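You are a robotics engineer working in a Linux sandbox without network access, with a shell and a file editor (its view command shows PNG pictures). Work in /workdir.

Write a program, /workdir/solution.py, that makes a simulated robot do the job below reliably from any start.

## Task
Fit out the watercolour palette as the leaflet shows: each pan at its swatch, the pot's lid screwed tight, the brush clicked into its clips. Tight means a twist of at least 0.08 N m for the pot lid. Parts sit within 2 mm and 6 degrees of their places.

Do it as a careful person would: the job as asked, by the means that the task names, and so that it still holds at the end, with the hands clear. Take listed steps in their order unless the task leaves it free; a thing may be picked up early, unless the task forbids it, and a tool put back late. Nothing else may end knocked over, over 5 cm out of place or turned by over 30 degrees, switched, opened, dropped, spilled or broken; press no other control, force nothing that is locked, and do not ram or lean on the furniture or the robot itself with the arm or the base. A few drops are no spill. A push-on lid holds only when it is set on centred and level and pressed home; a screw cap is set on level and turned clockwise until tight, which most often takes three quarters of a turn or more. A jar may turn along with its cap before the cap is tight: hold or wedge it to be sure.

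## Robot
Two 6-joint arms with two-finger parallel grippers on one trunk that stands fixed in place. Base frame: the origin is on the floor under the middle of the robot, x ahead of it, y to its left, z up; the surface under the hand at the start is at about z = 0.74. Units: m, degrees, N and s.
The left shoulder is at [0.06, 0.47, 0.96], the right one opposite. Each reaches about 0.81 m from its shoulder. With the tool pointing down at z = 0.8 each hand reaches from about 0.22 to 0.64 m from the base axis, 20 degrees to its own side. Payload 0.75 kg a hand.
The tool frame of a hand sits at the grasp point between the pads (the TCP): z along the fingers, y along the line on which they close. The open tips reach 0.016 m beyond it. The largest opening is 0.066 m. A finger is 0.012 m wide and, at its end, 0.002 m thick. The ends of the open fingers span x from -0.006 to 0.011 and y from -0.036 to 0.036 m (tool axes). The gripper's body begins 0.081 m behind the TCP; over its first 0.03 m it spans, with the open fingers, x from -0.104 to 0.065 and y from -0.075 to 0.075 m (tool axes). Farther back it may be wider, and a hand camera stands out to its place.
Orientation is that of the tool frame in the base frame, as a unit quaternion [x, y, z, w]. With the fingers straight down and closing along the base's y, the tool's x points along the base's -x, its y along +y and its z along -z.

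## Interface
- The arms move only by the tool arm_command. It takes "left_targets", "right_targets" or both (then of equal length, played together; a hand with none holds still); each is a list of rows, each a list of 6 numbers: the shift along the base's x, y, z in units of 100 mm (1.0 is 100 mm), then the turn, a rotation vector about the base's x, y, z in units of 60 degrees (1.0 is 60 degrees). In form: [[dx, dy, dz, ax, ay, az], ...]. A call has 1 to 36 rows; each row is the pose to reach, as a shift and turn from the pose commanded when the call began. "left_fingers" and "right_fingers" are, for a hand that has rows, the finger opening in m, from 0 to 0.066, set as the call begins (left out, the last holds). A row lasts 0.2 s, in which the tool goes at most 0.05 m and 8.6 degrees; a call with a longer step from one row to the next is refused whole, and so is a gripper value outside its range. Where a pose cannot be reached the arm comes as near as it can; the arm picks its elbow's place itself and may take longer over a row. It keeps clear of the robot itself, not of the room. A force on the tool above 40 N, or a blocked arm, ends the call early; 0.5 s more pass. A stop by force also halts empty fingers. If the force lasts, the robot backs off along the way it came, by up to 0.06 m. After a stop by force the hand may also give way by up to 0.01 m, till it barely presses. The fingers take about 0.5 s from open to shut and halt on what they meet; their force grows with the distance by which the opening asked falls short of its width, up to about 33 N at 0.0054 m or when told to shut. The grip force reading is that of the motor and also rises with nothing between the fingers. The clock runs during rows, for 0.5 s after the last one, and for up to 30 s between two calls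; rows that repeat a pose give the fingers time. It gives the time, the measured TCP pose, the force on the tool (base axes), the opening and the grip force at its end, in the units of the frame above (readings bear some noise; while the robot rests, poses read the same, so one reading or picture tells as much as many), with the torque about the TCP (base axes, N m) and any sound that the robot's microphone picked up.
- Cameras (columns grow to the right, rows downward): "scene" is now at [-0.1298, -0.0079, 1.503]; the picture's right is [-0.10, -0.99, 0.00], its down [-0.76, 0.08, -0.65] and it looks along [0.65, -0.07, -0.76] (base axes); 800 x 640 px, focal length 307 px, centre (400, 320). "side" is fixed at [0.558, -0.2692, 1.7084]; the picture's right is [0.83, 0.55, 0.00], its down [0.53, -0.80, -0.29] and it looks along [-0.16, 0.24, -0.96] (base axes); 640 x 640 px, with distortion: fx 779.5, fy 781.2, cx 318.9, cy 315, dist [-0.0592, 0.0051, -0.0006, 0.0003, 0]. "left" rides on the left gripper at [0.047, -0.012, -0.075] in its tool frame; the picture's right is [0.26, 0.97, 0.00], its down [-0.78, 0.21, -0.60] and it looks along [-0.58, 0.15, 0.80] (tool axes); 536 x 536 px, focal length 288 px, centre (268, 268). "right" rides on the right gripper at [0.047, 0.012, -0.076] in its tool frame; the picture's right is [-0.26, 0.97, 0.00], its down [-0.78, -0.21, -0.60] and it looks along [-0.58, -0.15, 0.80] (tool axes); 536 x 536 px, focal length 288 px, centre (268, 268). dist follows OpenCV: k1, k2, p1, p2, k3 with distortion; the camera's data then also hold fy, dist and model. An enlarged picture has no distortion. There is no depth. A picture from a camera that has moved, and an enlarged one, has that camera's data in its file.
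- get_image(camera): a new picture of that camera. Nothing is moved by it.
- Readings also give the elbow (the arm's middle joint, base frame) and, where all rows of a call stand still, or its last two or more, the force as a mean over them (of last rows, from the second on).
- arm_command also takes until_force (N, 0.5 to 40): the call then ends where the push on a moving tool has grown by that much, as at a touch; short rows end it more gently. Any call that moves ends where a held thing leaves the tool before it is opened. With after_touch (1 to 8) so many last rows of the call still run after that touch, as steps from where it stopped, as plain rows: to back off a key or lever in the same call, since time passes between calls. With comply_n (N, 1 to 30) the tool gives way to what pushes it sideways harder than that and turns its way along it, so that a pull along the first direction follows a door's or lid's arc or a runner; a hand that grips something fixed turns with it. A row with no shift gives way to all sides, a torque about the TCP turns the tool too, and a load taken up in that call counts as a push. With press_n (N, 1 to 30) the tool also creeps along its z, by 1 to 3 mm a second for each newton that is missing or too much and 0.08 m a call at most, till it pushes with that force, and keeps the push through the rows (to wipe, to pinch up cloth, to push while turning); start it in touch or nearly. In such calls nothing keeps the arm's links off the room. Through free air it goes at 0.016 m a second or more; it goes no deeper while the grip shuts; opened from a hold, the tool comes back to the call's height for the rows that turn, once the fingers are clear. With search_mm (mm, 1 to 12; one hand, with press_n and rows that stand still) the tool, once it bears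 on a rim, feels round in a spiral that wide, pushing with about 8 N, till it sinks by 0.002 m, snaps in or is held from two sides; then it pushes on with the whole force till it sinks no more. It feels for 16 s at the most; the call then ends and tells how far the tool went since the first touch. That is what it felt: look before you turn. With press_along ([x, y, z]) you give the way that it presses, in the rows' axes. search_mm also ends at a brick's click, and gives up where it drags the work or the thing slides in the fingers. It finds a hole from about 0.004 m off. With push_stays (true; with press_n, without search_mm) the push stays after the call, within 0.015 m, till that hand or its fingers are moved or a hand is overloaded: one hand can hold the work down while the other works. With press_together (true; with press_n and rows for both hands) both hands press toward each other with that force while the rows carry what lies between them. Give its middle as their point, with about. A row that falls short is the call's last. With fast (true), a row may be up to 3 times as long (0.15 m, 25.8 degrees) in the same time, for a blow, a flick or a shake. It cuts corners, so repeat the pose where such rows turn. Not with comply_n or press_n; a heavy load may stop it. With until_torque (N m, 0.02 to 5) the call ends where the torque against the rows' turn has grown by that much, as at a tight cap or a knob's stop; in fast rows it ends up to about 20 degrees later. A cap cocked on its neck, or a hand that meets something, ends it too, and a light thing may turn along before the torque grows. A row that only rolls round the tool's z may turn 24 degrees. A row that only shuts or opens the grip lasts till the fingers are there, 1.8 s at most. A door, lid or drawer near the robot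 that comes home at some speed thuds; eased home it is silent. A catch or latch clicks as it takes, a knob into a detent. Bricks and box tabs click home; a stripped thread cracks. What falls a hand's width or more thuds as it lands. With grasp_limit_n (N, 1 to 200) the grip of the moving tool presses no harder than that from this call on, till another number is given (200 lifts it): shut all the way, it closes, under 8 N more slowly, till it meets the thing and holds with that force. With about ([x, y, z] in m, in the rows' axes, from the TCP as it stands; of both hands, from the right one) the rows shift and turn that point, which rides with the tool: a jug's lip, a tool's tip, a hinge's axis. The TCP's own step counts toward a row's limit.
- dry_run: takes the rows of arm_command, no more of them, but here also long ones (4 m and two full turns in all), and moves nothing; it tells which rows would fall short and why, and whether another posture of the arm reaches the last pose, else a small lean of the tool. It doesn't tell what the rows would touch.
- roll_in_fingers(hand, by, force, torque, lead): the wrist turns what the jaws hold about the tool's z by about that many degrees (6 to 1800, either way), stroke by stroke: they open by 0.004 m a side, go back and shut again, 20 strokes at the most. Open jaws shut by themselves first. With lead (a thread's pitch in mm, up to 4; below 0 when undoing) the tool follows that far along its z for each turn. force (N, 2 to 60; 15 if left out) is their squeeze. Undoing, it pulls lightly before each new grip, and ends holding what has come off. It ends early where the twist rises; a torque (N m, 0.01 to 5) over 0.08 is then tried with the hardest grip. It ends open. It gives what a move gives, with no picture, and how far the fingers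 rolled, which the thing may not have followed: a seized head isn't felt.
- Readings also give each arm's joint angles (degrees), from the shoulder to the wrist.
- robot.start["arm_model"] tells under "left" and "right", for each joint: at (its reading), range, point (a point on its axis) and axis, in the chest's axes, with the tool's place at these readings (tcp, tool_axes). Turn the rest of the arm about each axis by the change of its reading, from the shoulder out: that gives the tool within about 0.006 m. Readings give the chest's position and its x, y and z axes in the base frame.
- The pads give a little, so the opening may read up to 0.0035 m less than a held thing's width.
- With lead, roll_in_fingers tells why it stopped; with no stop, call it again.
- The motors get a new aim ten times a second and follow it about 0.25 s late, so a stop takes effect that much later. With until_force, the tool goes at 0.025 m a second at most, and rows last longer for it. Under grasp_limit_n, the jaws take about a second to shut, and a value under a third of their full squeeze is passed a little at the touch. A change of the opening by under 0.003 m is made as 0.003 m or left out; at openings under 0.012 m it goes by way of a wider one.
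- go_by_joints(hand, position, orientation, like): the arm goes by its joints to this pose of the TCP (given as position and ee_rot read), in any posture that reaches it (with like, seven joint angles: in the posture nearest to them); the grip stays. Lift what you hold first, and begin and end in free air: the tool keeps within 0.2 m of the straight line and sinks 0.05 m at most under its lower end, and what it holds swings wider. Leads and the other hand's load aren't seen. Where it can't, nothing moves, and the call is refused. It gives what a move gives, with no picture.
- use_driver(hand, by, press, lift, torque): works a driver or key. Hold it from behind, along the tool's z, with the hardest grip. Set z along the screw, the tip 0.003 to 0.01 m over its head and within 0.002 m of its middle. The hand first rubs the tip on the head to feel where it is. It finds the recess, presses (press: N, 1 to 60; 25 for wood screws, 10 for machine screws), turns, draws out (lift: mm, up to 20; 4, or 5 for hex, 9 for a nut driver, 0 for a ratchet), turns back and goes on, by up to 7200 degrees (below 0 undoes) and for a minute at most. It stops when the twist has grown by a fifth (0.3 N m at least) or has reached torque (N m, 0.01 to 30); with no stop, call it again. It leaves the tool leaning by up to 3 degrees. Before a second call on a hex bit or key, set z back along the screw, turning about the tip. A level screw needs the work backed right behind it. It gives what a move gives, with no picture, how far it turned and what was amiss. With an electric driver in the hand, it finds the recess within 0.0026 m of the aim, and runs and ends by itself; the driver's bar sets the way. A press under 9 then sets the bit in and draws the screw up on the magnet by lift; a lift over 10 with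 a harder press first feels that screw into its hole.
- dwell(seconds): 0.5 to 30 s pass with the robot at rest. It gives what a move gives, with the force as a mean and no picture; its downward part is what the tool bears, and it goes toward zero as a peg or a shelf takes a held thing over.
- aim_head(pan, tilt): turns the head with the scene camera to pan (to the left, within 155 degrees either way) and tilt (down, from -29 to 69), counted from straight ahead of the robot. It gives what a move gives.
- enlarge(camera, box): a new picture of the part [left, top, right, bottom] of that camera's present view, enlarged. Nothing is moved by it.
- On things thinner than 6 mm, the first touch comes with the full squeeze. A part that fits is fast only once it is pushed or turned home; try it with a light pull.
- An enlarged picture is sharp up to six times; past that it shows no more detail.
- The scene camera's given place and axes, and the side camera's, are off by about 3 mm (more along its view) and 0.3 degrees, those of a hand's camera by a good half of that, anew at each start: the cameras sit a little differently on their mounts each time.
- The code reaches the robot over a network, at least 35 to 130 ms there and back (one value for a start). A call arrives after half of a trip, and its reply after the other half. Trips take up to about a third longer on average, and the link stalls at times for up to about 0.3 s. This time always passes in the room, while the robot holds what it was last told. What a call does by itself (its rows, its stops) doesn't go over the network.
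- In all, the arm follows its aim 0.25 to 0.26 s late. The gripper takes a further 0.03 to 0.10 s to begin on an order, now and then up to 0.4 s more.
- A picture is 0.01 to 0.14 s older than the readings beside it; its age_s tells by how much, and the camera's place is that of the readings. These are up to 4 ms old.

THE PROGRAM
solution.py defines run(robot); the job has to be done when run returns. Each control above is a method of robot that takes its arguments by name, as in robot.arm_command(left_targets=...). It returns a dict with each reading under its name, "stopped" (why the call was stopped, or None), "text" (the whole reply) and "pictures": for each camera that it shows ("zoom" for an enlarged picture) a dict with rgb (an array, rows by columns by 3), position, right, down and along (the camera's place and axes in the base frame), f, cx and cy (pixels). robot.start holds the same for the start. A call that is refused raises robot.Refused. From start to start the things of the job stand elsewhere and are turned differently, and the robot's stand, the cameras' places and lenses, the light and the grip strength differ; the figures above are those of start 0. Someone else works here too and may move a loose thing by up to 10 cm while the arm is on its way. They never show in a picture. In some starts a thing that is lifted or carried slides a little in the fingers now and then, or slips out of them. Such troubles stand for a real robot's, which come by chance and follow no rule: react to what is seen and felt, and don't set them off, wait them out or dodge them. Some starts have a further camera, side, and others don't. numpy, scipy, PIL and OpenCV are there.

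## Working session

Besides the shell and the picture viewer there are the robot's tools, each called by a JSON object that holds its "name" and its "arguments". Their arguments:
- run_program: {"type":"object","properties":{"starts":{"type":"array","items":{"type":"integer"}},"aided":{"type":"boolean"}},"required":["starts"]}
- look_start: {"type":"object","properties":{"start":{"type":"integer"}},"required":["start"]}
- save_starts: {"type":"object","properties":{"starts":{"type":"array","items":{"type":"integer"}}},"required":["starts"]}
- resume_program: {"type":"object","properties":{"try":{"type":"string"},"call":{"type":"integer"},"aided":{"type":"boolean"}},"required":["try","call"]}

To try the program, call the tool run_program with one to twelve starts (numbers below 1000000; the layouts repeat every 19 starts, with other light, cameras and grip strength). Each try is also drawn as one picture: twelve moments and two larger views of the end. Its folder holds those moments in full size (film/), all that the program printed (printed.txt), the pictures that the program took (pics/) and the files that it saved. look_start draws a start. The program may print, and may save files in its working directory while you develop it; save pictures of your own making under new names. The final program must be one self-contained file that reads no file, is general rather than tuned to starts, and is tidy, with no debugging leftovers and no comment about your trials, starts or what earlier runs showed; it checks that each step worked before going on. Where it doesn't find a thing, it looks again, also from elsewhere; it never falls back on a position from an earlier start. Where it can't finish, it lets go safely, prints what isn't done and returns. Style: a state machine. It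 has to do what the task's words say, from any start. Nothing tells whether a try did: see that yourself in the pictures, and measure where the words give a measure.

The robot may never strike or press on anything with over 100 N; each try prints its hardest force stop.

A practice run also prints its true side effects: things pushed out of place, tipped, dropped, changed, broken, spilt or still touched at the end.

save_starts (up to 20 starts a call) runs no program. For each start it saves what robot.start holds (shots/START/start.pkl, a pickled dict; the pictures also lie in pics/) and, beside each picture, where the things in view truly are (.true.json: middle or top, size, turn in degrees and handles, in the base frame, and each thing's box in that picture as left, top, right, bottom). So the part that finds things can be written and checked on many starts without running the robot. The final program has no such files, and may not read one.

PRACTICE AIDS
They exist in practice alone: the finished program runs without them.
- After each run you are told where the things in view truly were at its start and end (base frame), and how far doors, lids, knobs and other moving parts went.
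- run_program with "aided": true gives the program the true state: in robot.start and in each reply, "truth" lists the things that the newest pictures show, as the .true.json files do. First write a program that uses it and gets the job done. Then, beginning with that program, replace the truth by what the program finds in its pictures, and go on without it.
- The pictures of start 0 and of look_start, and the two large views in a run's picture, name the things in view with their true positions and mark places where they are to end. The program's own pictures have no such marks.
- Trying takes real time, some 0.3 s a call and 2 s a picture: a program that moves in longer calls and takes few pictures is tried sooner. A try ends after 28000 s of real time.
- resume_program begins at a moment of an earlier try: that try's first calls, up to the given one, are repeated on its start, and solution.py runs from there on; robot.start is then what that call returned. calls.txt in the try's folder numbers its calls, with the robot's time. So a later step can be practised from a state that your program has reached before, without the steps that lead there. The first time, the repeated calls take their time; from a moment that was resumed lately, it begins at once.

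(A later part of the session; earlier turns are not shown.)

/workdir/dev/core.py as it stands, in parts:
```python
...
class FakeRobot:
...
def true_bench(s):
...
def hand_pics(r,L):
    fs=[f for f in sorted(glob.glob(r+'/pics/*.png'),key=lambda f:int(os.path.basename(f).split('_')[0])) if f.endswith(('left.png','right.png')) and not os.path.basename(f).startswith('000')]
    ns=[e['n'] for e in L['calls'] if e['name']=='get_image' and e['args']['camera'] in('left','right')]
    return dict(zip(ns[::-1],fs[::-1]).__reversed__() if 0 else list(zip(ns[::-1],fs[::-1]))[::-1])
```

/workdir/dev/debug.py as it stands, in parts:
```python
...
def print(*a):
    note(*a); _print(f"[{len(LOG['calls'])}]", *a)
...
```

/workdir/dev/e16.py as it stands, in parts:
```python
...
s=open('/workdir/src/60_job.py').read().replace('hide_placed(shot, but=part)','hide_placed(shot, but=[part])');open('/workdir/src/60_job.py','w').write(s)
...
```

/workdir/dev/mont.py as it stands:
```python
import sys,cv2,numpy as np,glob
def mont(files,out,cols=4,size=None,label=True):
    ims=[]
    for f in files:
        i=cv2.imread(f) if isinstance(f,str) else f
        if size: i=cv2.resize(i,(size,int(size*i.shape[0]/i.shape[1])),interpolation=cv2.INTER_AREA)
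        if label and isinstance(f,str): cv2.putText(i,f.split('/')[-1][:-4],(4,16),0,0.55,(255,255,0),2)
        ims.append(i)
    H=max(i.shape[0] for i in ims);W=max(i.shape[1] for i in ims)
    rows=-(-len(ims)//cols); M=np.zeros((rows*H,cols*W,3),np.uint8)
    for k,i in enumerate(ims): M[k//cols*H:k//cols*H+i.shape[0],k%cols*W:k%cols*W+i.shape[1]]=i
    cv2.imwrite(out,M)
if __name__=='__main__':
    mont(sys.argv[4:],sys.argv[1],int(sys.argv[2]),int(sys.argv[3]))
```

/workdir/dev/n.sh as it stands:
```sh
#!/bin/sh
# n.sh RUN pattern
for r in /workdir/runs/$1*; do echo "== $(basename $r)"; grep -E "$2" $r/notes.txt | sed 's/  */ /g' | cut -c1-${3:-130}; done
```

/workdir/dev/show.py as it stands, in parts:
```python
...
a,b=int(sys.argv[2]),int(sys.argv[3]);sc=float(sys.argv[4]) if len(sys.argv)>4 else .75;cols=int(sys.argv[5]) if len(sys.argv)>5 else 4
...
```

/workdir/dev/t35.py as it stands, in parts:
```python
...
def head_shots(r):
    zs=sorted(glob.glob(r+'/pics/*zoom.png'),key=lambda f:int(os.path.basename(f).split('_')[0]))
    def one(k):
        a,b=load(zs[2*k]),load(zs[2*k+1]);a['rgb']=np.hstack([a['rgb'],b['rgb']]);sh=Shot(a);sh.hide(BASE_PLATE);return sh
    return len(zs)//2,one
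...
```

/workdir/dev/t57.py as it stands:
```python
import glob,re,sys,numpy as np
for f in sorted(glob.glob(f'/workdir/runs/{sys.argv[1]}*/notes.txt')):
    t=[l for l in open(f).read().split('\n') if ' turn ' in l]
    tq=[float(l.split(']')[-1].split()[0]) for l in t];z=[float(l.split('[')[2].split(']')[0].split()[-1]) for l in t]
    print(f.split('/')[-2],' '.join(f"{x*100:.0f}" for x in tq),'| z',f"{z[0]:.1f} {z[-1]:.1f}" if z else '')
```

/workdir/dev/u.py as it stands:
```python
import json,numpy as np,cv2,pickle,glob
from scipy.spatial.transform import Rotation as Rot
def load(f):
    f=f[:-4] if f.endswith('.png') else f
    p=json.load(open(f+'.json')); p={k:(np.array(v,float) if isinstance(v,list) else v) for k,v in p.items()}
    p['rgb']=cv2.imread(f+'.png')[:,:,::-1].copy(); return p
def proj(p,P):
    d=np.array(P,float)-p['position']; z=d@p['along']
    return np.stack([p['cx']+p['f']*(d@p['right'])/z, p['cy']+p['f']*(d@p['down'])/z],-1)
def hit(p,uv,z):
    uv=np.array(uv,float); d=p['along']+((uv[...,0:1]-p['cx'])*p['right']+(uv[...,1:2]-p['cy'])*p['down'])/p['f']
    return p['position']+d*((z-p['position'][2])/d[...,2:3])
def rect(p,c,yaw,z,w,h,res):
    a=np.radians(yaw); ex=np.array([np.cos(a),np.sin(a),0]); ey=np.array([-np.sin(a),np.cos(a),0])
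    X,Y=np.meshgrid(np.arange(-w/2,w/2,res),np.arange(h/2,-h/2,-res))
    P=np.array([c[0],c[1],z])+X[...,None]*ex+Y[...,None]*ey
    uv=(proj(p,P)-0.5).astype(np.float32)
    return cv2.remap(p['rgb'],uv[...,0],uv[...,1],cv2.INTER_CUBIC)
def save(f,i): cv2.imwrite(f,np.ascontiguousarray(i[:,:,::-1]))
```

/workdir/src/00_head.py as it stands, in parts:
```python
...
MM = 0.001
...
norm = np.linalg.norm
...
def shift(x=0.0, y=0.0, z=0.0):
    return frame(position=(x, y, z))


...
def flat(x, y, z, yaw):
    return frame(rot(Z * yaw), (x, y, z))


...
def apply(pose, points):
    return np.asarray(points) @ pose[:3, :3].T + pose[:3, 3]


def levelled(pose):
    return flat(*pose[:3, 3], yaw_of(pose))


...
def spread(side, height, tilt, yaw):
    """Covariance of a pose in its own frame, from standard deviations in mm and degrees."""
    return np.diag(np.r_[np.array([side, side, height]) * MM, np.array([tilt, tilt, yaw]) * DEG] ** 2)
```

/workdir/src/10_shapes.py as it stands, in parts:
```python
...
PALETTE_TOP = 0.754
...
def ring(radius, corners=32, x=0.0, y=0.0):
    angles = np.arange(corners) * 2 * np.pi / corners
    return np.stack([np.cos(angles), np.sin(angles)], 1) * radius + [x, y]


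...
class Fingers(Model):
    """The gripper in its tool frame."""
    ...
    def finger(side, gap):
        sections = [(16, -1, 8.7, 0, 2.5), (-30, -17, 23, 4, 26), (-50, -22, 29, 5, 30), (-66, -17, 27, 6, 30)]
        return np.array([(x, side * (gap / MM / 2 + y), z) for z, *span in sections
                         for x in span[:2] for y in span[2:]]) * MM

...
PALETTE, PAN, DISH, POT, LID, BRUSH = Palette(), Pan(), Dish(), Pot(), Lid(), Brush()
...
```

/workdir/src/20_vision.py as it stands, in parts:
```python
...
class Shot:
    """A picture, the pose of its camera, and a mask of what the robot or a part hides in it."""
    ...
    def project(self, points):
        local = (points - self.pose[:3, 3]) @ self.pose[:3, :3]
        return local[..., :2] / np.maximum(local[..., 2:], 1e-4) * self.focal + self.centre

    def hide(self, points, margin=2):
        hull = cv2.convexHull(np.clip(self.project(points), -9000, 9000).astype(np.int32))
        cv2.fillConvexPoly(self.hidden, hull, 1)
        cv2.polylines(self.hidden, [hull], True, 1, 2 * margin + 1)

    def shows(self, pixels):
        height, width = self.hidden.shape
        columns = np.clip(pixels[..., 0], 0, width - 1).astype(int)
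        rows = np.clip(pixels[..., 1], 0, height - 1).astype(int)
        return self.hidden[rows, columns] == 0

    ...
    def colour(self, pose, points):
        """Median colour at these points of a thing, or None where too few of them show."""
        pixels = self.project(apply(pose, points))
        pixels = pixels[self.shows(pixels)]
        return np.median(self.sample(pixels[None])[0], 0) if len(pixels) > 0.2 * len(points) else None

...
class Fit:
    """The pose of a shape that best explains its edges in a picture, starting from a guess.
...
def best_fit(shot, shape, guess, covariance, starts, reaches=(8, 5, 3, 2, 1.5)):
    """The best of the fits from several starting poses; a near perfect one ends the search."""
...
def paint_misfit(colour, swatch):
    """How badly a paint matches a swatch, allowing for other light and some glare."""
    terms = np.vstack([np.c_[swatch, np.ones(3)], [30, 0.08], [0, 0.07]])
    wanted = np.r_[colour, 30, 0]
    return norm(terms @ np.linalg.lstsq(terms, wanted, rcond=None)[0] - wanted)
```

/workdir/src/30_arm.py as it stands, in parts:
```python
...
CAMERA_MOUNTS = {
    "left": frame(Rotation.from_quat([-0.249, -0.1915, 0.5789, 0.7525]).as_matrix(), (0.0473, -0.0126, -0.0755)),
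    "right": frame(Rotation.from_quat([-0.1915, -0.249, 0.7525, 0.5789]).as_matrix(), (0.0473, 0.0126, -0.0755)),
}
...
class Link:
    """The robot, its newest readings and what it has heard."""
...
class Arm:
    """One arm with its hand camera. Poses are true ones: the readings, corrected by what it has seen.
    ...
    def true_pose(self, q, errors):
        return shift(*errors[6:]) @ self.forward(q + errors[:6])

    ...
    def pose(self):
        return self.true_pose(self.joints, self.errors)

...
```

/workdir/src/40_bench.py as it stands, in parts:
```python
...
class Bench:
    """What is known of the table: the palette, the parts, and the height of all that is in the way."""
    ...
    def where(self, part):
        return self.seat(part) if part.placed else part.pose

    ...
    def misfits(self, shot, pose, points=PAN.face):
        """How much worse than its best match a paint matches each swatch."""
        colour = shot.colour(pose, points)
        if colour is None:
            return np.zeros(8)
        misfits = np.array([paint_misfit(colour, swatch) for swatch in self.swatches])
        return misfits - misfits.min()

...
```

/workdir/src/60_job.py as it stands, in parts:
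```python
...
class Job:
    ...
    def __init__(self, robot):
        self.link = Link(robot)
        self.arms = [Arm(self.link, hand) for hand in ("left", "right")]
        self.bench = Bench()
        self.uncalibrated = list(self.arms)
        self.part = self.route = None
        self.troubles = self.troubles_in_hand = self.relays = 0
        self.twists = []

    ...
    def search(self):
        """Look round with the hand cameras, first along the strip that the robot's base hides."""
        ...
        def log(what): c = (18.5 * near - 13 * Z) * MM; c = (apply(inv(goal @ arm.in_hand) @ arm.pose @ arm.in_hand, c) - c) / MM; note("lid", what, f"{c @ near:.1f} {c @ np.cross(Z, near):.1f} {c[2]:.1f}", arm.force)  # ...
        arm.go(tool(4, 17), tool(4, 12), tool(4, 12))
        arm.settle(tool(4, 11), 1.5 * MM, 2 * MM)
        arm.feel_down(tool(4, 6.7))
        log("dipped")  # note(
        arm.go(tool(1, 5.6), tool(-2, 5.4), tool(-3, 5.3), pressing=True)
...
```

```bash
cd /workdir/dev; grep -h "swatch " /workdir/runs/038_start118/notes.txt | head -14 | cut -c1-50; python3 t57.py 038; ./n.sh 038 "inspect" 100 | grep -v "inspect \[\]" | awk '/inspect/{m=9;for(i=3;i<=NF;i++) if($i+0>0&&$i+0<m)m=$i; printf "%s%s ", m, ($NF=="[]"?"":$NF)} /==/{printf "| "}'; echo; python3 show.py 038_start123 -c 226 232 | cut -c1-140; cat > t67.py <<'E'
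from t35 import *
r='/workdir/runs/038_start123';n,one=head_shots(r);sh=one(2)
T=flat(.377,-.205,.761,0);u,v=sh.project(T[:3,3]).astype(int)
ims=[cv2.resize(sh.rgb[v-100:v+100,u-100:u+100,::-1].astype(np.uint8),(450,450),interpolation=cv2.INTER_CUBIC)]
L=pickle.load(open(r+'/log.pkl','rb'));hp=hand_pics(r,L)
ims.append(cv2.resize(cv2.imread(hp[808]),(450,450)))
r='/workdir/runs/038_start118';L=pickle.load(open(r+'/log.pkl','rb'));hp=hand_pics(r,L)
ims.append(cv2.resize(cv2.imread(hp[25]),(450,450)))
cv2.imwrite('/workdir/v/a.png',np.hstack(ims))
E
python3 t67.py
```

```text
[25] swatch 21 33 0 0 0 0 0 0 0.99 0.27 [ 1.13 -0.
[33] swatch 18 22 0 0 0 0 0 0 1.00 0.28 [ 0.94 -0.
[62] swatch 0 0 0 0 0 0 0 0 0.99 0.43 [ 0.23  1.31
[69] swatch 0 0 0 0 0 0 0 0 1.00 0.37 [ 0.37  0.08
[74] swatch 0 0 0 0 0 0 0 0 1.00 0.56 [ 0.13 -0.51
[84] swatch 4 36 0 0 0 0 0 0 0.97 0.46 [ 0.17  0.3
[86] swatch 0 39 0 0 0 0 0 0 0.98 0.33 [0.5  0.12 
[90] swatch 0 30 0 0 0 0 0 0 0.99 0.55 [-0.78 -0.2
[124] swatch 0 34 0 0 0 0 0 0 0.98 0.30 [ 0.32  0.
[129] swatch 12 39 0 0 0 0 0 0 0.99 0.32 [ 0.39 -0
[137] swatch 0 39 0 0 0 0 0 0 0.99 0.32 [-0.03  0.
[139] swatch 14 40 0 0 0 0 0 0 1.00 0.33 [ 0.35  0
[165] swatch 15 42 0 0 0 0 0 0 1.00 0.36 [ 0.25  0
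[173] swatch 13 40 0 0 0 0 0 0 1.00 0.34 [-0.32  0
038_start112 2 8 8 6 13 7 0 2 7 1 5 5 2 19 22 14 | z 3.2 -1.7
038_start113 -3 3 5 11 -1 2 3 -1 7 5 7 5 -1 19 20 20 | z 3.1 -3.9
038_start114 0 7 7 3 10 -1 10 -3 4 10 -1 10 6 28 22 13 | z 2.3 -3.8
038_start115 7 7 6 -4 7 0 -3 -2 0 1 2 7 7 19 18 20 | z 3.4 -3.5
038_start116 4 10 1 3 -3 3 5 5 3 3 6 5 -1 23 22 23 | z 3.2 -2.5
038_start117 2 2 1 10 -3 -2 3 8 8 1 -3 -1 -2 14 18 18 | z 3.2 -4.5
038_start118 -3 4 6 10 7 1 -5 2 2 5 6 8 0 19 18 16 | z 2.9 -3.6
038_start119 -1 9 2 11 8 3 2 -1 0 6 6 4 8 23 19 22 | z 3.3 -1.8
038_start120 5 3 -2 9 7 8 0 -3 8 -3 1 5 0 17 15 26 | z 2.7 -1.5
038_start121 -1 1 11 10 7 6 7 6 5 3 7 7 8 21 18 18 | z 3.3 -1.0
038_start122 0 4 5 3 5 4 2 0 6 1 2 1 4 21 15 14 | z 3.0 -3.8
038_start123  | z 
| 1.00 0.12 | 0.96 0.18 | 1.00 0.09 0.11 | 0.95 0.12 | 0.97 0.15 | 1.00 0.25 | 0.93 0.87 0.93 0.87 0.90 0.88 0.93 0.14 | 1.00 0.15 | 0.99 0.12 | 0.99 0.19 | 1.00 1.00 0.97 0.14 | 1.00 0.99 0.96 1.00 1.00 0.99 1.00 1.00 0.97 1.00 0.99 
226 pic r Pot 0.91/1.00 d[-1.15 -0.32  0.62 -0.11  0.13  0.  ]
227 pick settle/go r 2 [ 411.15 -236.95  802.94] off [ 0.4 -0.2  2.6] 0.6d F [1. 0. 3.] gap 0.0497 
228 pic r Pot 0.81/1.00 d[-0.21 -0.25 -0.09  0.05 -0.15  0.  ]
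229 pick settle/go r 3 [ 410.06 -237.21  772.07] off [-0.4 -0.2  0.8] 0.6d F [-0.  1.  3.] gap 0.0497 
230 pick set_fingers r 1 [ 409.04 -237.54  771.01] off [-1.5 -0.5 -0.2] 0.3d F [1. 2. 6.] gap 0.0389 
231 insert travel/go r 20 [ 375.53 -159.68  803.54] off [ 14.3 -32.2   4.6] 26.9d F [4. 4. 0.] gap 0.0 stopped in row 13 (right hand): the h
232 recover go r 3 [ 374.05 -160.41  835.25] off [-1.5 -0.7 -3.3] 0.6d F [ 0.  0. -4.] gap 0.0 
```

View /workdir/v/a.png

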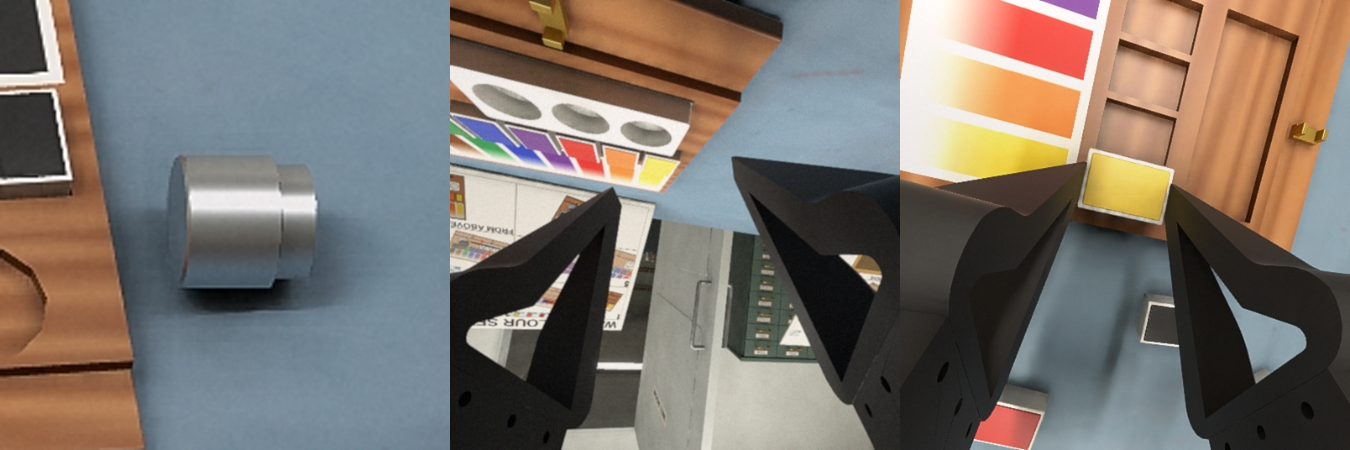

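```bash
cd /workdir/dev; cat > t68.py <<'E'
from t35 import *
r='/workdir/runs/038_start118';n,one=head_shots(r);sh=one(0);b=Bench()
b.palette=levelled(search(sh,PALETTE,(0.44,-0.06,PALETTE_TOP),(.25,.4),3)[0].pose);b.swatches=[sh.colour(b.palette,p) for p in PALETTE.swatches]
L=pickle.load(open(r+'/log.pkl','rb'));hp=hand_pics(r,L);f=[x for x in L['fits'] if x['n']==25 and x['shape']=='Palette'][0];s=Shot(load(hp[25]),f['cam'])
print(np.c_[np.array(b.swatches),[s.colour(f['pose'],p) if s.colour(f['pose'],p) is not None else [0,0,0] for p in PALETTE.swatches]].round())
for p in true_bench(118).pans: c=sh.colour(p.pose,PAN.face);print(c,b.misfits(sh,p.pose).round())
u,v=sh.project(b.palette[:3,3]).astype(int);cv2.imwrite('/workdir/v/a.png',cv2.resize(sh.rgb[max(0,v-260):v+300,max(0,u-700):u+300,::-1].astype(np.uint8),None,fx=.7,fy=.7))
E
python3 t68.py
```

```text
[[254. 255. 164. 218. 183.  50.]
 [254. 225. 117. 244. 154.  82.]
 [254. 106.  88. 247.  87.  76.]
 [194. 112. 215.   0.   0.   0.]
 [105. 128. 254.   0.   0.   0.]
 [113. 236. 131.   0.   0.   0.]
 [217. 133.  84.   0.   0.   0.]
 [ 98.  94.  85.   0.   0.   0.]]
[216.53 150.88 112.48] [43. 31. 18. 73. 45. 71.  0. 59.]
[187.83 117.95 208.63] [55. 60. 65.  0. 54. 38. 67. 67.]
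[118.62 139.42 254.01] [ 46.  38.  79.  85.   0. 101.  63. 101.]
[254.53 219.62 117.12] [21.  0. 61. 90. 34. 97. 37. 82.]
[99.48 95.04 87.72] [20. 20. 21. 23. 23. 23. 20.  0.]
[254.18 254.17 159.41] [ 0. 15. 63. 65. 34. 72. 48. 66.]
[254.04 105.88  87.74] [105.  88.   0. 126. 100. 114.  35. 116.]
[109.1  226.89 126.39] [83. 89. 80. 50. 89.  0. 89. 89.]
```

View /workdir/v/a.png

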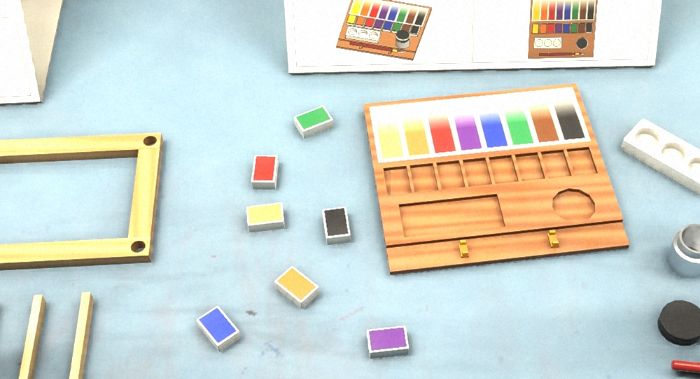

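```bash
cd /workdir/dev; cat > t69.py <<'E'
from t35 import *
runs=sorted(glob.glob('/workdir/runs/03[13-8]*'))[int(sys.argv[1])::2];out=[]
for r in runs:
  try:
    s=int(r.split('start')[1]);L=pickle.load(open(r+'/log.pkl','rb'));n,one=head_shots(r);sh=one(0)
    pal=levelled(search(sh,PALETTE,(0.44,-0.06,PALETTE_TOP),(.25,.4),3)[0].pose);hp=hand_pics(r,L);tb=true_bench(s)
    cols=lambda shot,T:np.array([c if (c:=shot.colour(T,p)) is not None else [np.nan]*3 for p in PALETTE.swatches])
    R=dict(run=os.path.basename(r),head=cols(sh,pal),cal=dict(left=[],right=[]),checks=[],pans=[],lay=s%19)
    for n,f in hp.items():
        e=L['calls'][n-1];h=e['args']['camera'];a=e['arms'][h];F=[x for x in L['fits'] if x['n']==n and x['shape']=='Palette']
        if e['state'] in('calibrate','search'):
            shot=Shot(load(f),a['pose']@CAMERA_MOUNTS[h])
            for side in(-1,1): shot.hide(apply(a['pose'],Fingers.finger(side,.066)))
            if e['state']=='calibrate':
                b=L['calls'][n]['arms'][h];a2=Shot(load(f),b['pose']@CAMERA_MOUNTS[h])
                link=Link(FakeRobot(s));arm=Arm(link,h);shot.pose=arm.true_pose(a['q'],b['errors'])@CAMERA_MOUNTS[h]
                ft=best_fit(shot,PALETTE,pal,spread(5,3,1.5,2),[pal@shift(x*MM,y*MM) for x,y in [(0,0),*ring(5,6)]])
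                if ft.support>.8: R['cal'][h].append(cols(shot,ft.pose))
            elif n<400:
                for k,p in enumerate(tb.pans):
                    if norm(p.pose[:2,3]-a['pose'][:2,3])<.2 and shot.shows(shot.project(p.pose[:3,3])):
                        ft=Fit(shot,PAN,p.pose,spread(5,1,.5,4),(8,5,3,2,1.5))
                        if ft.support>.85 and ft.seen>.6 and (c:=shot.colour(ft.pose,PAN.face)) is not None: R['pans'].append((h,k,c))
        elif F and F[0]['support']>.7:
            shot=Shot(load(f),F[0]['cam']);shot.hidden=np.unpackbits(F[0]['hidden'])[:536*536].reshape(536,536)
            R['checks'].append((h,n,cols(shot,F[0]['pose'])))
    R['order']=linear_sum_assignment(np.array([[min(60,paint_misfit(c,w)) for w in R['head']] if (c:=sh.colour(p.pose,PAN.face)) is not None and Fit(sh,PAN,p.pose,spread(4,1,.5,4),(8,5,3,2,1.5)).support>.8 else [60]*8 for p in tb.pans]))[1]
    out.append(R)
  except Exception as ex: print(r,repr(ex))
pickle.dump(out,open(f'sw{sys.argv[1]}.pkl','wb'));print(len(out))
E
(OMP_NUM_THREADS=1 timeout 560 python3 t69.py 0 & OMP_NUM_THREADS=1 timeout 560 python3 t69.py 1; wait)
cat > t70.py <<'E'
from core import *
import t62
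D=pickle.load(open('sw0.pkl','rb'))+pickle.load(open('sw1.pkl','rb'))
label={(l,k0):k for l,k0,k in zip(t62.lay,t62.K0,t62.K)}
def refs(R,h,mode):
    views=R['cal'][h]
    own=R['head'].copy()
    for k in range(8):
        c=[v[k] for v in views if not np.isnan(v[k][0])]
        if c: own[k]=min(c,key=lambda c:c.min()) if mode!='last' else c[-1]
    return {'head':[R['head']],'own':[own],'last':[own],'both':[own,R['head']],'all':[R['head'],*[np.where(np.isnan(v),R['head'],v) for v in views]]}[mode]
def mis(c,rs):
    m=np.min([[paint_misfit(c,w) for w in r] for r in rs],0);return m-m.min()
for mode in('head','own','last','both','all'):
    one=two=n=caught=could=0;mg=[]
    for R in D:
        rs={h:refs(R,h,mode) for h in('left','right')}
        for h,_,C in R['checks'][::2]:
            M=[mis(c,rs[h]) if not np.isnan(c[0]) else np.zeros(8) for c in C];bad=sum(M[k][k]>8 for k in range(8));n+=1;one+=bad==1;two+=bad>1
            if (~np.isnan(C[:,0])).sum()>2: could+=1;caught+=sum(M[k][k+1]>8 for k in range(7))>1
        for h,k,c in R['pans']:
            k=label.get((R['lay'],k))
            if k is None: continue
            m=mis(c,rs[h]);mg.append(np.delete(m,k).min()-m[k])
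    print(mode,n,'one bad',one,'alarms',two,'shift caught',caught,'/',could,'pans',len(mg),'wrong',(np.array(mg)<0).sum(),np.sort(mg)[[0,1,2,5,10,20]])
E
python3 t70.py
```

```text
29
29
Counter({'pick': 755, 'search': 731, 'head': 349})
head 860 one bad 9 alarms 2 shift caught 536 / 536 pans 414 wrong 7 [-9.5 -6.5 -6.2 -1.3  2.7  5.5]
own 860 one bad 5 alarms 0 shift caught 536 / 536 pans 414 wrong 2 [-3.5 -1.5  1.2  1.6  4.4  6.4]
last 860 one bad 6 alarms 0 shift caught 536 / 536 pans 414 wrong 2 [-3.5 -2.2  1.3  2.4  5.6  6.8]
both 860 one bad 0 alarms 0 shift caught 536 / 536 pans 414 wrong 1 [-1.3  0.8  1.6  4.   4.8  6.8]
all 860 one bad 0 alarms 0 shift caught 536 / 536 pans 414 wrong 1 [-1.5  1.   1.8  5.2  6.   7.6]
```

```bash
cd /workdir && wc -l src/*.py && cat build.sh && cat src/00_head.py src/10_shapes.py
```

```text
   86 src/00_head.py
  282 src/10_shapes.py
  238 src/20_vision.py
  304 src/30_arm.py
  201 src/40_bench.py
  119 src/50_plan.py
  543 src/60_job.py
 1773 total
#!/bin/sh
# ./build.sh final  -> clean program;  ./build.sh [extra files] -> with the practice wrapper
cd /workdir
if [ "$1" = final ]; then cat src/*.py | grep -v -E '(^ +note\(|# note\($)' > solution.py; else cat src/*.py dev/debug.py "$@" > solution.py; fi
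python3 -c "import solution"
"""Fit out the watercolour palette: pans, mixing dish, pot, lid and brush, in the leaflet's order.

The head camera finds the things. Each hand camera then measures a part against the fingers and
against its place by fitting edge models to the picture, which also calibrates that arm.
Poses are 4x4 matrices in metres; shapes are written down in millimetres.
"""
import copy
import enum
import functools
import itertools

import cv2
import numpy as np
from scipy.ndimage import gaussian_filter1d, maximum_filter
from scipy.optimize import linear_sum_assignment
from scipy.spatial.transform import Rotation

MM = 0.001
DEG = np.pi / 180
X, Y, Z = np.eye(3)
inv = np.linalg.inv
norm = np.linalg.norm


# ---------------------------------------------------------------- poses

def rot(vector):
    return cv2.Rodrigues(np.asarray(vector, float))[0]


def rotvec(matrix):
    return Rotation.from_matrix(matrix[:3, :3]).as_rotvec()


def frame(rotation=np.eye(3), position=(0, 0, 0)):
    pose = np.eye(4)
    pose[:3, :3], pose[:3, 3] = rotation, position
    return pose


def shift(x=0.0, y=0.0, z=0.0):
    return frame(position=(x, y, z))


def turn(axis, angle):
    return frame(rot(np.asarray(axis) * angle))


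def flat(x, y, z, yaw):
    return frame(rot(Z * yaw), (x, y, z))


def twist(vector):
    return frame(rot(vector[3:]), vector[:3])


def untwist(pose):
    return np.r_[pose[:3, 3], rotvec(pose)]


def apply(pose, points):
    return np.asarray(points) @ pose[:3, :3].T + pose[:3, 3]


def levelled(pose):
    return flat(*pose[:3, 3], yaw_of(pose))


def resting(pose):
    """The pose made level, unless it clearly leans."""
    return levelled(pose) if tilt_of(pose) < 6 * DEG else pose


def yaw_of(pose):
    return np.arctan2(pose[1, 0], pose[0, 0])


def tilt_of(pose):
    return np.arccos(np.clip(pose[2, 2], -1, 1))


def spread(side, height, tilt, yaw):
    """Covariance of a pose in its own frame, from standard deviations in mm and degrees."""
    return np.diag(np.r_[np.array([side, side, height]) * MM, np.array([tilt, tilt, yaw]) * DEG] ** 2)


# ---------------------------------------------------------------- the things

TABLE = 0.740
PALETTE_TOP = 0.754


def box(half_x, half_y, x=0.0, y=0.0):
    return np.array([[-1, -1], [1, -1], [1, 1], [-1, 1]]) * [half_x, half_y] + [x, y]


def ring(radius, corners=32, x=0.0, y=0.0):
    angles = np.arange(corners) * 2 * np.pi / corners
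    return np.stack([np.cos(angles), np.sin(angles)], 1) * radius + [x, y]


def prism(corners, bottom, top):
    return np.vstack([np.c_[corners, np.full(len(corners), z)] for z in (bottom, top)]) * MM


def patch(half_x, half_y, x=0.0, y=0.0, z=0.0):
    grid = itertools.product(np.linspace(-half_x, half_x, 7), np.linspace(-half_y, half_y, 7), [0])
    return (np.array(list(grid)) + [x, y, z]) * MM


class Outline:
    """Points along edges. Sign 1: brighter on the left of the way, as seen; -1: darker; 0: either."""

    def __init__(self, spacing, eye=(0, 0, 1)):
        self.spacing, self.eye, self.rows = spacing, np.array(eye) / MM, []

    def line(self, start, end, sign):
        start, end = np.array(start, float), np.array(end, float)
        length = norm(end - start)
        count = max(1, int(length / self.spacing - 0.5))
        offsets = (np.arange(count) - (count - 1) / 2) * self.spacing
        way = (end - start) / length
        self.rows.append(np.c_[((start + end) / 2 + offsets[:, None] * way) * MM,
                               np.tile(np.r_[way, sign], (count, 1))])
        return self

    def loop(self, corners, z, sign, facing=(-1, 1)):
        """The sides of an anticlockwise polygon whose outsides face the eye by a cosine in this range."""
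        for start, end in zip(corners, np.roll(corners, -1, 0)):
            view = self.eye - np.r_[(start + end) / 2, z]
            outward = np.array([end[1] - start[1], start[0] - end[0], 0])
            if facing[0] <= view @ outward / (norm(view) * norm(outward)) <= facing[1]:
                self.line((*start, z), (*end, z), sign)
        return self

    def arrays(self):
        rows = np.vstack(self.rows)
        return rows[:, :3], rows[:, 3:6], rows[:, 6]


NEAR, FAR = (0, 1), (-1, 0)


class Model:
    """Something that is found by its edges. proof is the support, and the share in view, that a search asks."""
    proof = (0.68, 0.4)

    @staticmethod
    def tone(colours):
        """The channels in which its edges show best."""
        return colours


class Palette(Model):
    """Origin in the middle of its top face; x runs from the first swatch to the last."""
    symmetry = 1
    columns = (np.arange(8) - 3.5) * 28
    body = prism(box(120, 110), -14, 0)
    shelf, insert = prism(box(120, 110), -14, -5), prism(box(120, 96, 0, 14), -14, 0)
    recesses = [box(12.4, 18.4, x, -2) for x in columns] + [box(51, 21, -50, -54), ring(22.2, 12, 75, -58)]
    swatches = [patch(8, 10, x, 43) for x in columns]
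    face = np.vstack([patch(0.5, 20, x + 14, 60) for x in columns[:-1]])

    def __init__(self):
        self.top = self.printed(Outline(3))
        for recess in self.recesses:
            self.top.loop(recess, 0, 0)

    def printed(self, outline):
        outline.loop(box(114.1, 40.1, 0, 63.95), 0.4, 1)
        for x in self.columns:
            corners = np.c_[box(11.35, 15, x, 43.75), np.full(4, 0.4)]
            for k in (3, 0, 1):
                outline.line(corners[k], corners[(k + 1) % 4], -1)
        outline.line((120, -82, 0), (120, 110, 0), 0).line((120, 110, 0), (-120, 110, 0), 0)
        return outline.line((-120, 110, 0), (-120, -82, 0), 0).line((-120, -109.6, -5.3), (120, -109.6, -5.3), 0)

    def edges(self, eye, coarse):
        outline = self.printed(Outline(4, eye))
        if not coarse:
            for recess in self.recesses:
                outline.loop(recess, 0, -1, (-1, -0.15))
            for x in (-120, 120):
                outline.line((x, -110, -5), (x, -82, -5), 0)
            if eye[1] + 82 * MM < -0.2 * eye[2]:
                outline.line((-120, -82, 0), (120, -82, 0), 1)
        return outline.arrays()


class FilledPalette(Model):
    """The palette as it shows from over its shelf, where the pans hide most of its own edges."""

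    def __init__(self, seats):
        self.seats = [seat[:3, 3] for seat in seats]

    def edges(self, eye, coarse):
        outline = Outline(2).line((-120, -82, 0), (120, -82, 0), 0).line((-120, -109.6, -5.3), (120, -109.6, -5.3), 0)
        pieces = [outline.arrays()]
        for seat in self.seats:
            points, tangents, signs = PAN.edges(eye - seat, coarse)
            pieces.append((points + seat, tangents, signs))
        return [np.concatenate(arrays) for arrays in zip(*pieces)]


class Shape(Model):
    """A part, with its origin in the middle of its top face.

    It is held across its y, at hold_x, with the fingertips so deep below its origin. variants are the
    turns after which it is the same as before, and levels the heights at which it may lie. leeway is
    how far from its seat, sideways and in height, it may be measured and still count as seated.
    rivals is how many places in a picture are worth a closer look when it is sought.
    """
    heading, hold_x, crosswise, squeeze, rivals = 0, 0.0, (False,), 15, 4
    leeway = (1.8 * MM, 2 * MM)
    leans = (0, 10, -10, 20, -20, 27, -27, 33, -33, 38)

    @property
    def variants(self):
        count = self.symmetry or 24
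        return [turn(Z, k * 2 * np.pi / count) for k in range(count)]


class Pan(Shape):
    symmetry, crosswise = 2, (False, True)
    size, depth, play = np.array([24, 36, 13.5]) * MM, 8 * MM, 0.4 * MM
    levels = [TABLE + 13.5 * MM]
    body = prism(box(12, 18), -13.5, 0.5)
    face = patch(7, 13)
    top = Outline(1.5).loop(box(12, 18), 0, 1).loop(box(10.5, 16.5), 0, -1)

    def edges(self, eye, coarse):
        outline, paint = Outline(2, eye).loop(box(11.86, 17.86), 0, 1), box(10.45, 16.47)
        return outline.loop(paint, 0, -1, NEAR).loop(paint, 0.5, -1, FAR).arrays()


class OverturnedPan(Shape):
    """A pan on its paint, or with the paint towards x. Its rolls about y tip it onto the next face."""
    symmetry, rivals, proof, crosswise = 2, 20, (0.87, 0.8), (False, True)
    leans = (0, 20, -20, 30, -30, 38, -38, 44)

    def __init__(self, width, length, height, rolls):
        self.size, self.depth, self.rolls = np.array([width, length, height]) * MM, (height / 2 + 3) * MM, rolls
        self.levels = [TABLE + height * MM]
        self.corners = box(width / 2 - 0.14, length / 2 - 0.14)
        self.body, self.face = prism(self.corners, -height, 0), patch(width / 2 - 2, length / 2 - 4)
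        self.flank = patch(height / 4, length / 3, -height / 2, 0, width / 2)[:, ::-1]
        self.top = Outline(1.5).loop(self.corners, 0, 1)

    def edges(self, eye, coarse):
        outline = Outline(2, eye).loop(self.corners, 0, 1, FAR).loop(self.corners, 0, 0, NEAR)
        outline.spacing = 6
        return outline.loop(self.corners, -self.size[2] / MM, 0, (0.15, 1)).arrays()


class Dish(Shape):
    symmetry = 2
    size, depth, play = np.array([100, 40, 16]) * MM, 10 * MM, 1 * MM
    levels = [TABLE + 16 * MM]
    body = prism(box(50, 20), -16, 0)
    face = np.vstack([patch(45, 1, 0, y) for y in (-17, 17)])

    def __init__(self):
        self.top = self.outline(Outline(2))

    @staticmethod
    def outline(outline):
        for x in (-32, 0, 32):
            outline.loop(ring(13.45, 24, x), 0, -1)
        return outline.loop(box(50, 20), 0, 1)

    def edges(self, eye, coarse):
        return self.outline(Outline(3, eye)).arrays()


class Pot(Shape):
    symmetry = 0
    size, depth, play = np.array([41.2, 41.2, 39]) * MM, 24 * MM, 0.8 * MM
    levels = [TABLE + 39 * MM]
    body = np.vstack([prism(ring(20.6, 16), -39, -11), prism(ring(17.6, 16), -11, 0)])
    face = prism(ring(16.5), 0, 0)
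    top = Outline(1.5).loop(ring(17.6, 48), 0, 0).loop(ring(15.4, 48), 0, 0)

    def edges(self, eye, coarse):
        outline = Outline(3, eye).loop(ring(17.6), 0, 0).loop(ring(15.4), 0, 0)
        return outline.loop(ring(20.6), -11, 0, (0.05, 1)).loop(ring(17.6), -9.5, 0, (0.2, 1)).arrays()


class Lid(Shape):
    symmetry = 0
    size, depth, leans = np.array([43, 43, 13]) * MM, 9 * MM, (0,)
    levels, squeeze, leeway = [TABLE + 13 * MM], 33, (2.5 * MM, 1.5 * MM)
    body = prism(ring(21.5, 16), -13, 0)
    face = patch(12, 12)
    top = Outline(1.5).loop(ring(21, 48), 0, 0)

    def edges(self, eye, coarse):
        outline = Outline(3, eye).loop(ring(21.4), -0.7, -1, FAR).loop(ring(21.4), -12.6, -1, (0.1, 1))
        return outline.loop(ring(20.5), 0, 1, (0.1, 1)).arrays()


class Brush(Shape):
    """Origin on its axis, at the point that belongs midway between the clips; x towards the tip."""
    symmetry = 1
    size, depth, heading, hold_x = np.array([168, 9, 9]) * MM, 4 * MM, 180, 4 * MM
    variants = [turn(X, roll * DEG) for roll in (0, 10, -10, 20, -20, 30, -30, 38, -38)]
    levels, squeeze, leeway = [TABLE + 12.5 * MM, TABLE + 4.5 * MM], 33, (2.5 * MM, 4 * MM)
    body = prism(box(84, 4.5, 4), -4.5, 4.5)
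    face = patch(55, 1.5, -14, 0, 3)
    ferrule, past_butt = patch(5, 1, 60, 0, 2.5), patch(4, 1, -88, 0, 2.5)

    @staticmethod
    def tone(colours):
        """Redness: wood, brass, shadows and the table all come out near zero."""
        return np.maximum(colours @ [[1], [-2.2], [1.2]], 0)

    def edges(self, eye, coarse):
        """The outline of the red handle."""
        up = np.r_[0, eye[1:]] / norm(eye[1:])
        left = np.cross(up, X)
        outline = Outline(5)
        for side in (-1, 1):
            outline.line(-80 * X + 4.4 * side * left, 52 * X + 4.4 * side * left, -side)
        outline.spacing = 0.5
        for x, bulge, sign in ((-79.5, -up if eye[0] < -80 * MM else up, 1), (52, up, -1)):
            angles = np.linspace(0.9, -0.9, 9)
            arc = [x * X + 4.1 * (np.cos(angle) * bulge + np.sin(angle) * left) for angle in angles]
            for start, end in zip(arc, arc[1:]):
                outline.line(start, end, sign)
        return outline.arrays()


class Fingers(Model):
    """The gripper in its tool frame."""
    tip = 16 * MM
    pad = 3.8 * MM

    @staticmethod
    def finger(side, gap):
        sections = [(16, -1, 8.7, 0, 2.5), (-30, -17, 23, 4, 26), (-50, -22, 29, 5, 30), (-66, -17, 27, 6, 30)]
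        return np.array([(x, side * (gap / MM / 2 + y), z) for z, *span in sections
                         for x in span[:2] for y in span[2:]]) * MM

    @staticmethod
    @functools.cache
    def hull(gap):
        """Points on the outside of the fingertips, and of the rest of the hand."""
        ends = np.stack([Fingers.finger(side, gap).reshape(4, 4, 3) for side in (-1, 1)], 1).reshape(4, 8, 3)
        tips = np.linspace(ends[0], ends[1], 16)[:8].reshape(-1, 4, 3)
        rest = np.vstack([ends[1:].reshape(-1, 3), prism(box(30, 75), -110, -81), prism(box(18, 30, 47), -100, -66),
                          prism(box(22, 22, -82), -135, -92), prism(ring(45, 8), -220, -160)])
        return np.vstack([*tips, *(tips[:, :2] + tips[:, 2:]) / 2]), rest

    @staticmethod
    def edges(eye, coarse):
        outline = Outline(1.5)
        for side in (-1, 1):
            corners = [(-10, 35.5, -9), (-1, 33, 16), (8.66, 33, 16), (8.66, 36.05, 16), (12.8, 44.2, -4)]
            corners = np.array(corners) * [1, side, 1]
            for k in (0, 1, 3):
                outline.line(corners[k], corners[k + 1], side)
        return outline.arrays()


PALETTE, PAN, DISH, POT, LID, BRUSH = Palette(), Pan(), Dish(), Pot(), Lid(), Brush()
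OVERTURNED = (OverturnedPan(24, 36, 13.5, (-76, 76)), OverturnedPan(13.5, 36, 24, (-60,)),
              OverturnedPan(13.5, 24, 36, (-60,)))
```

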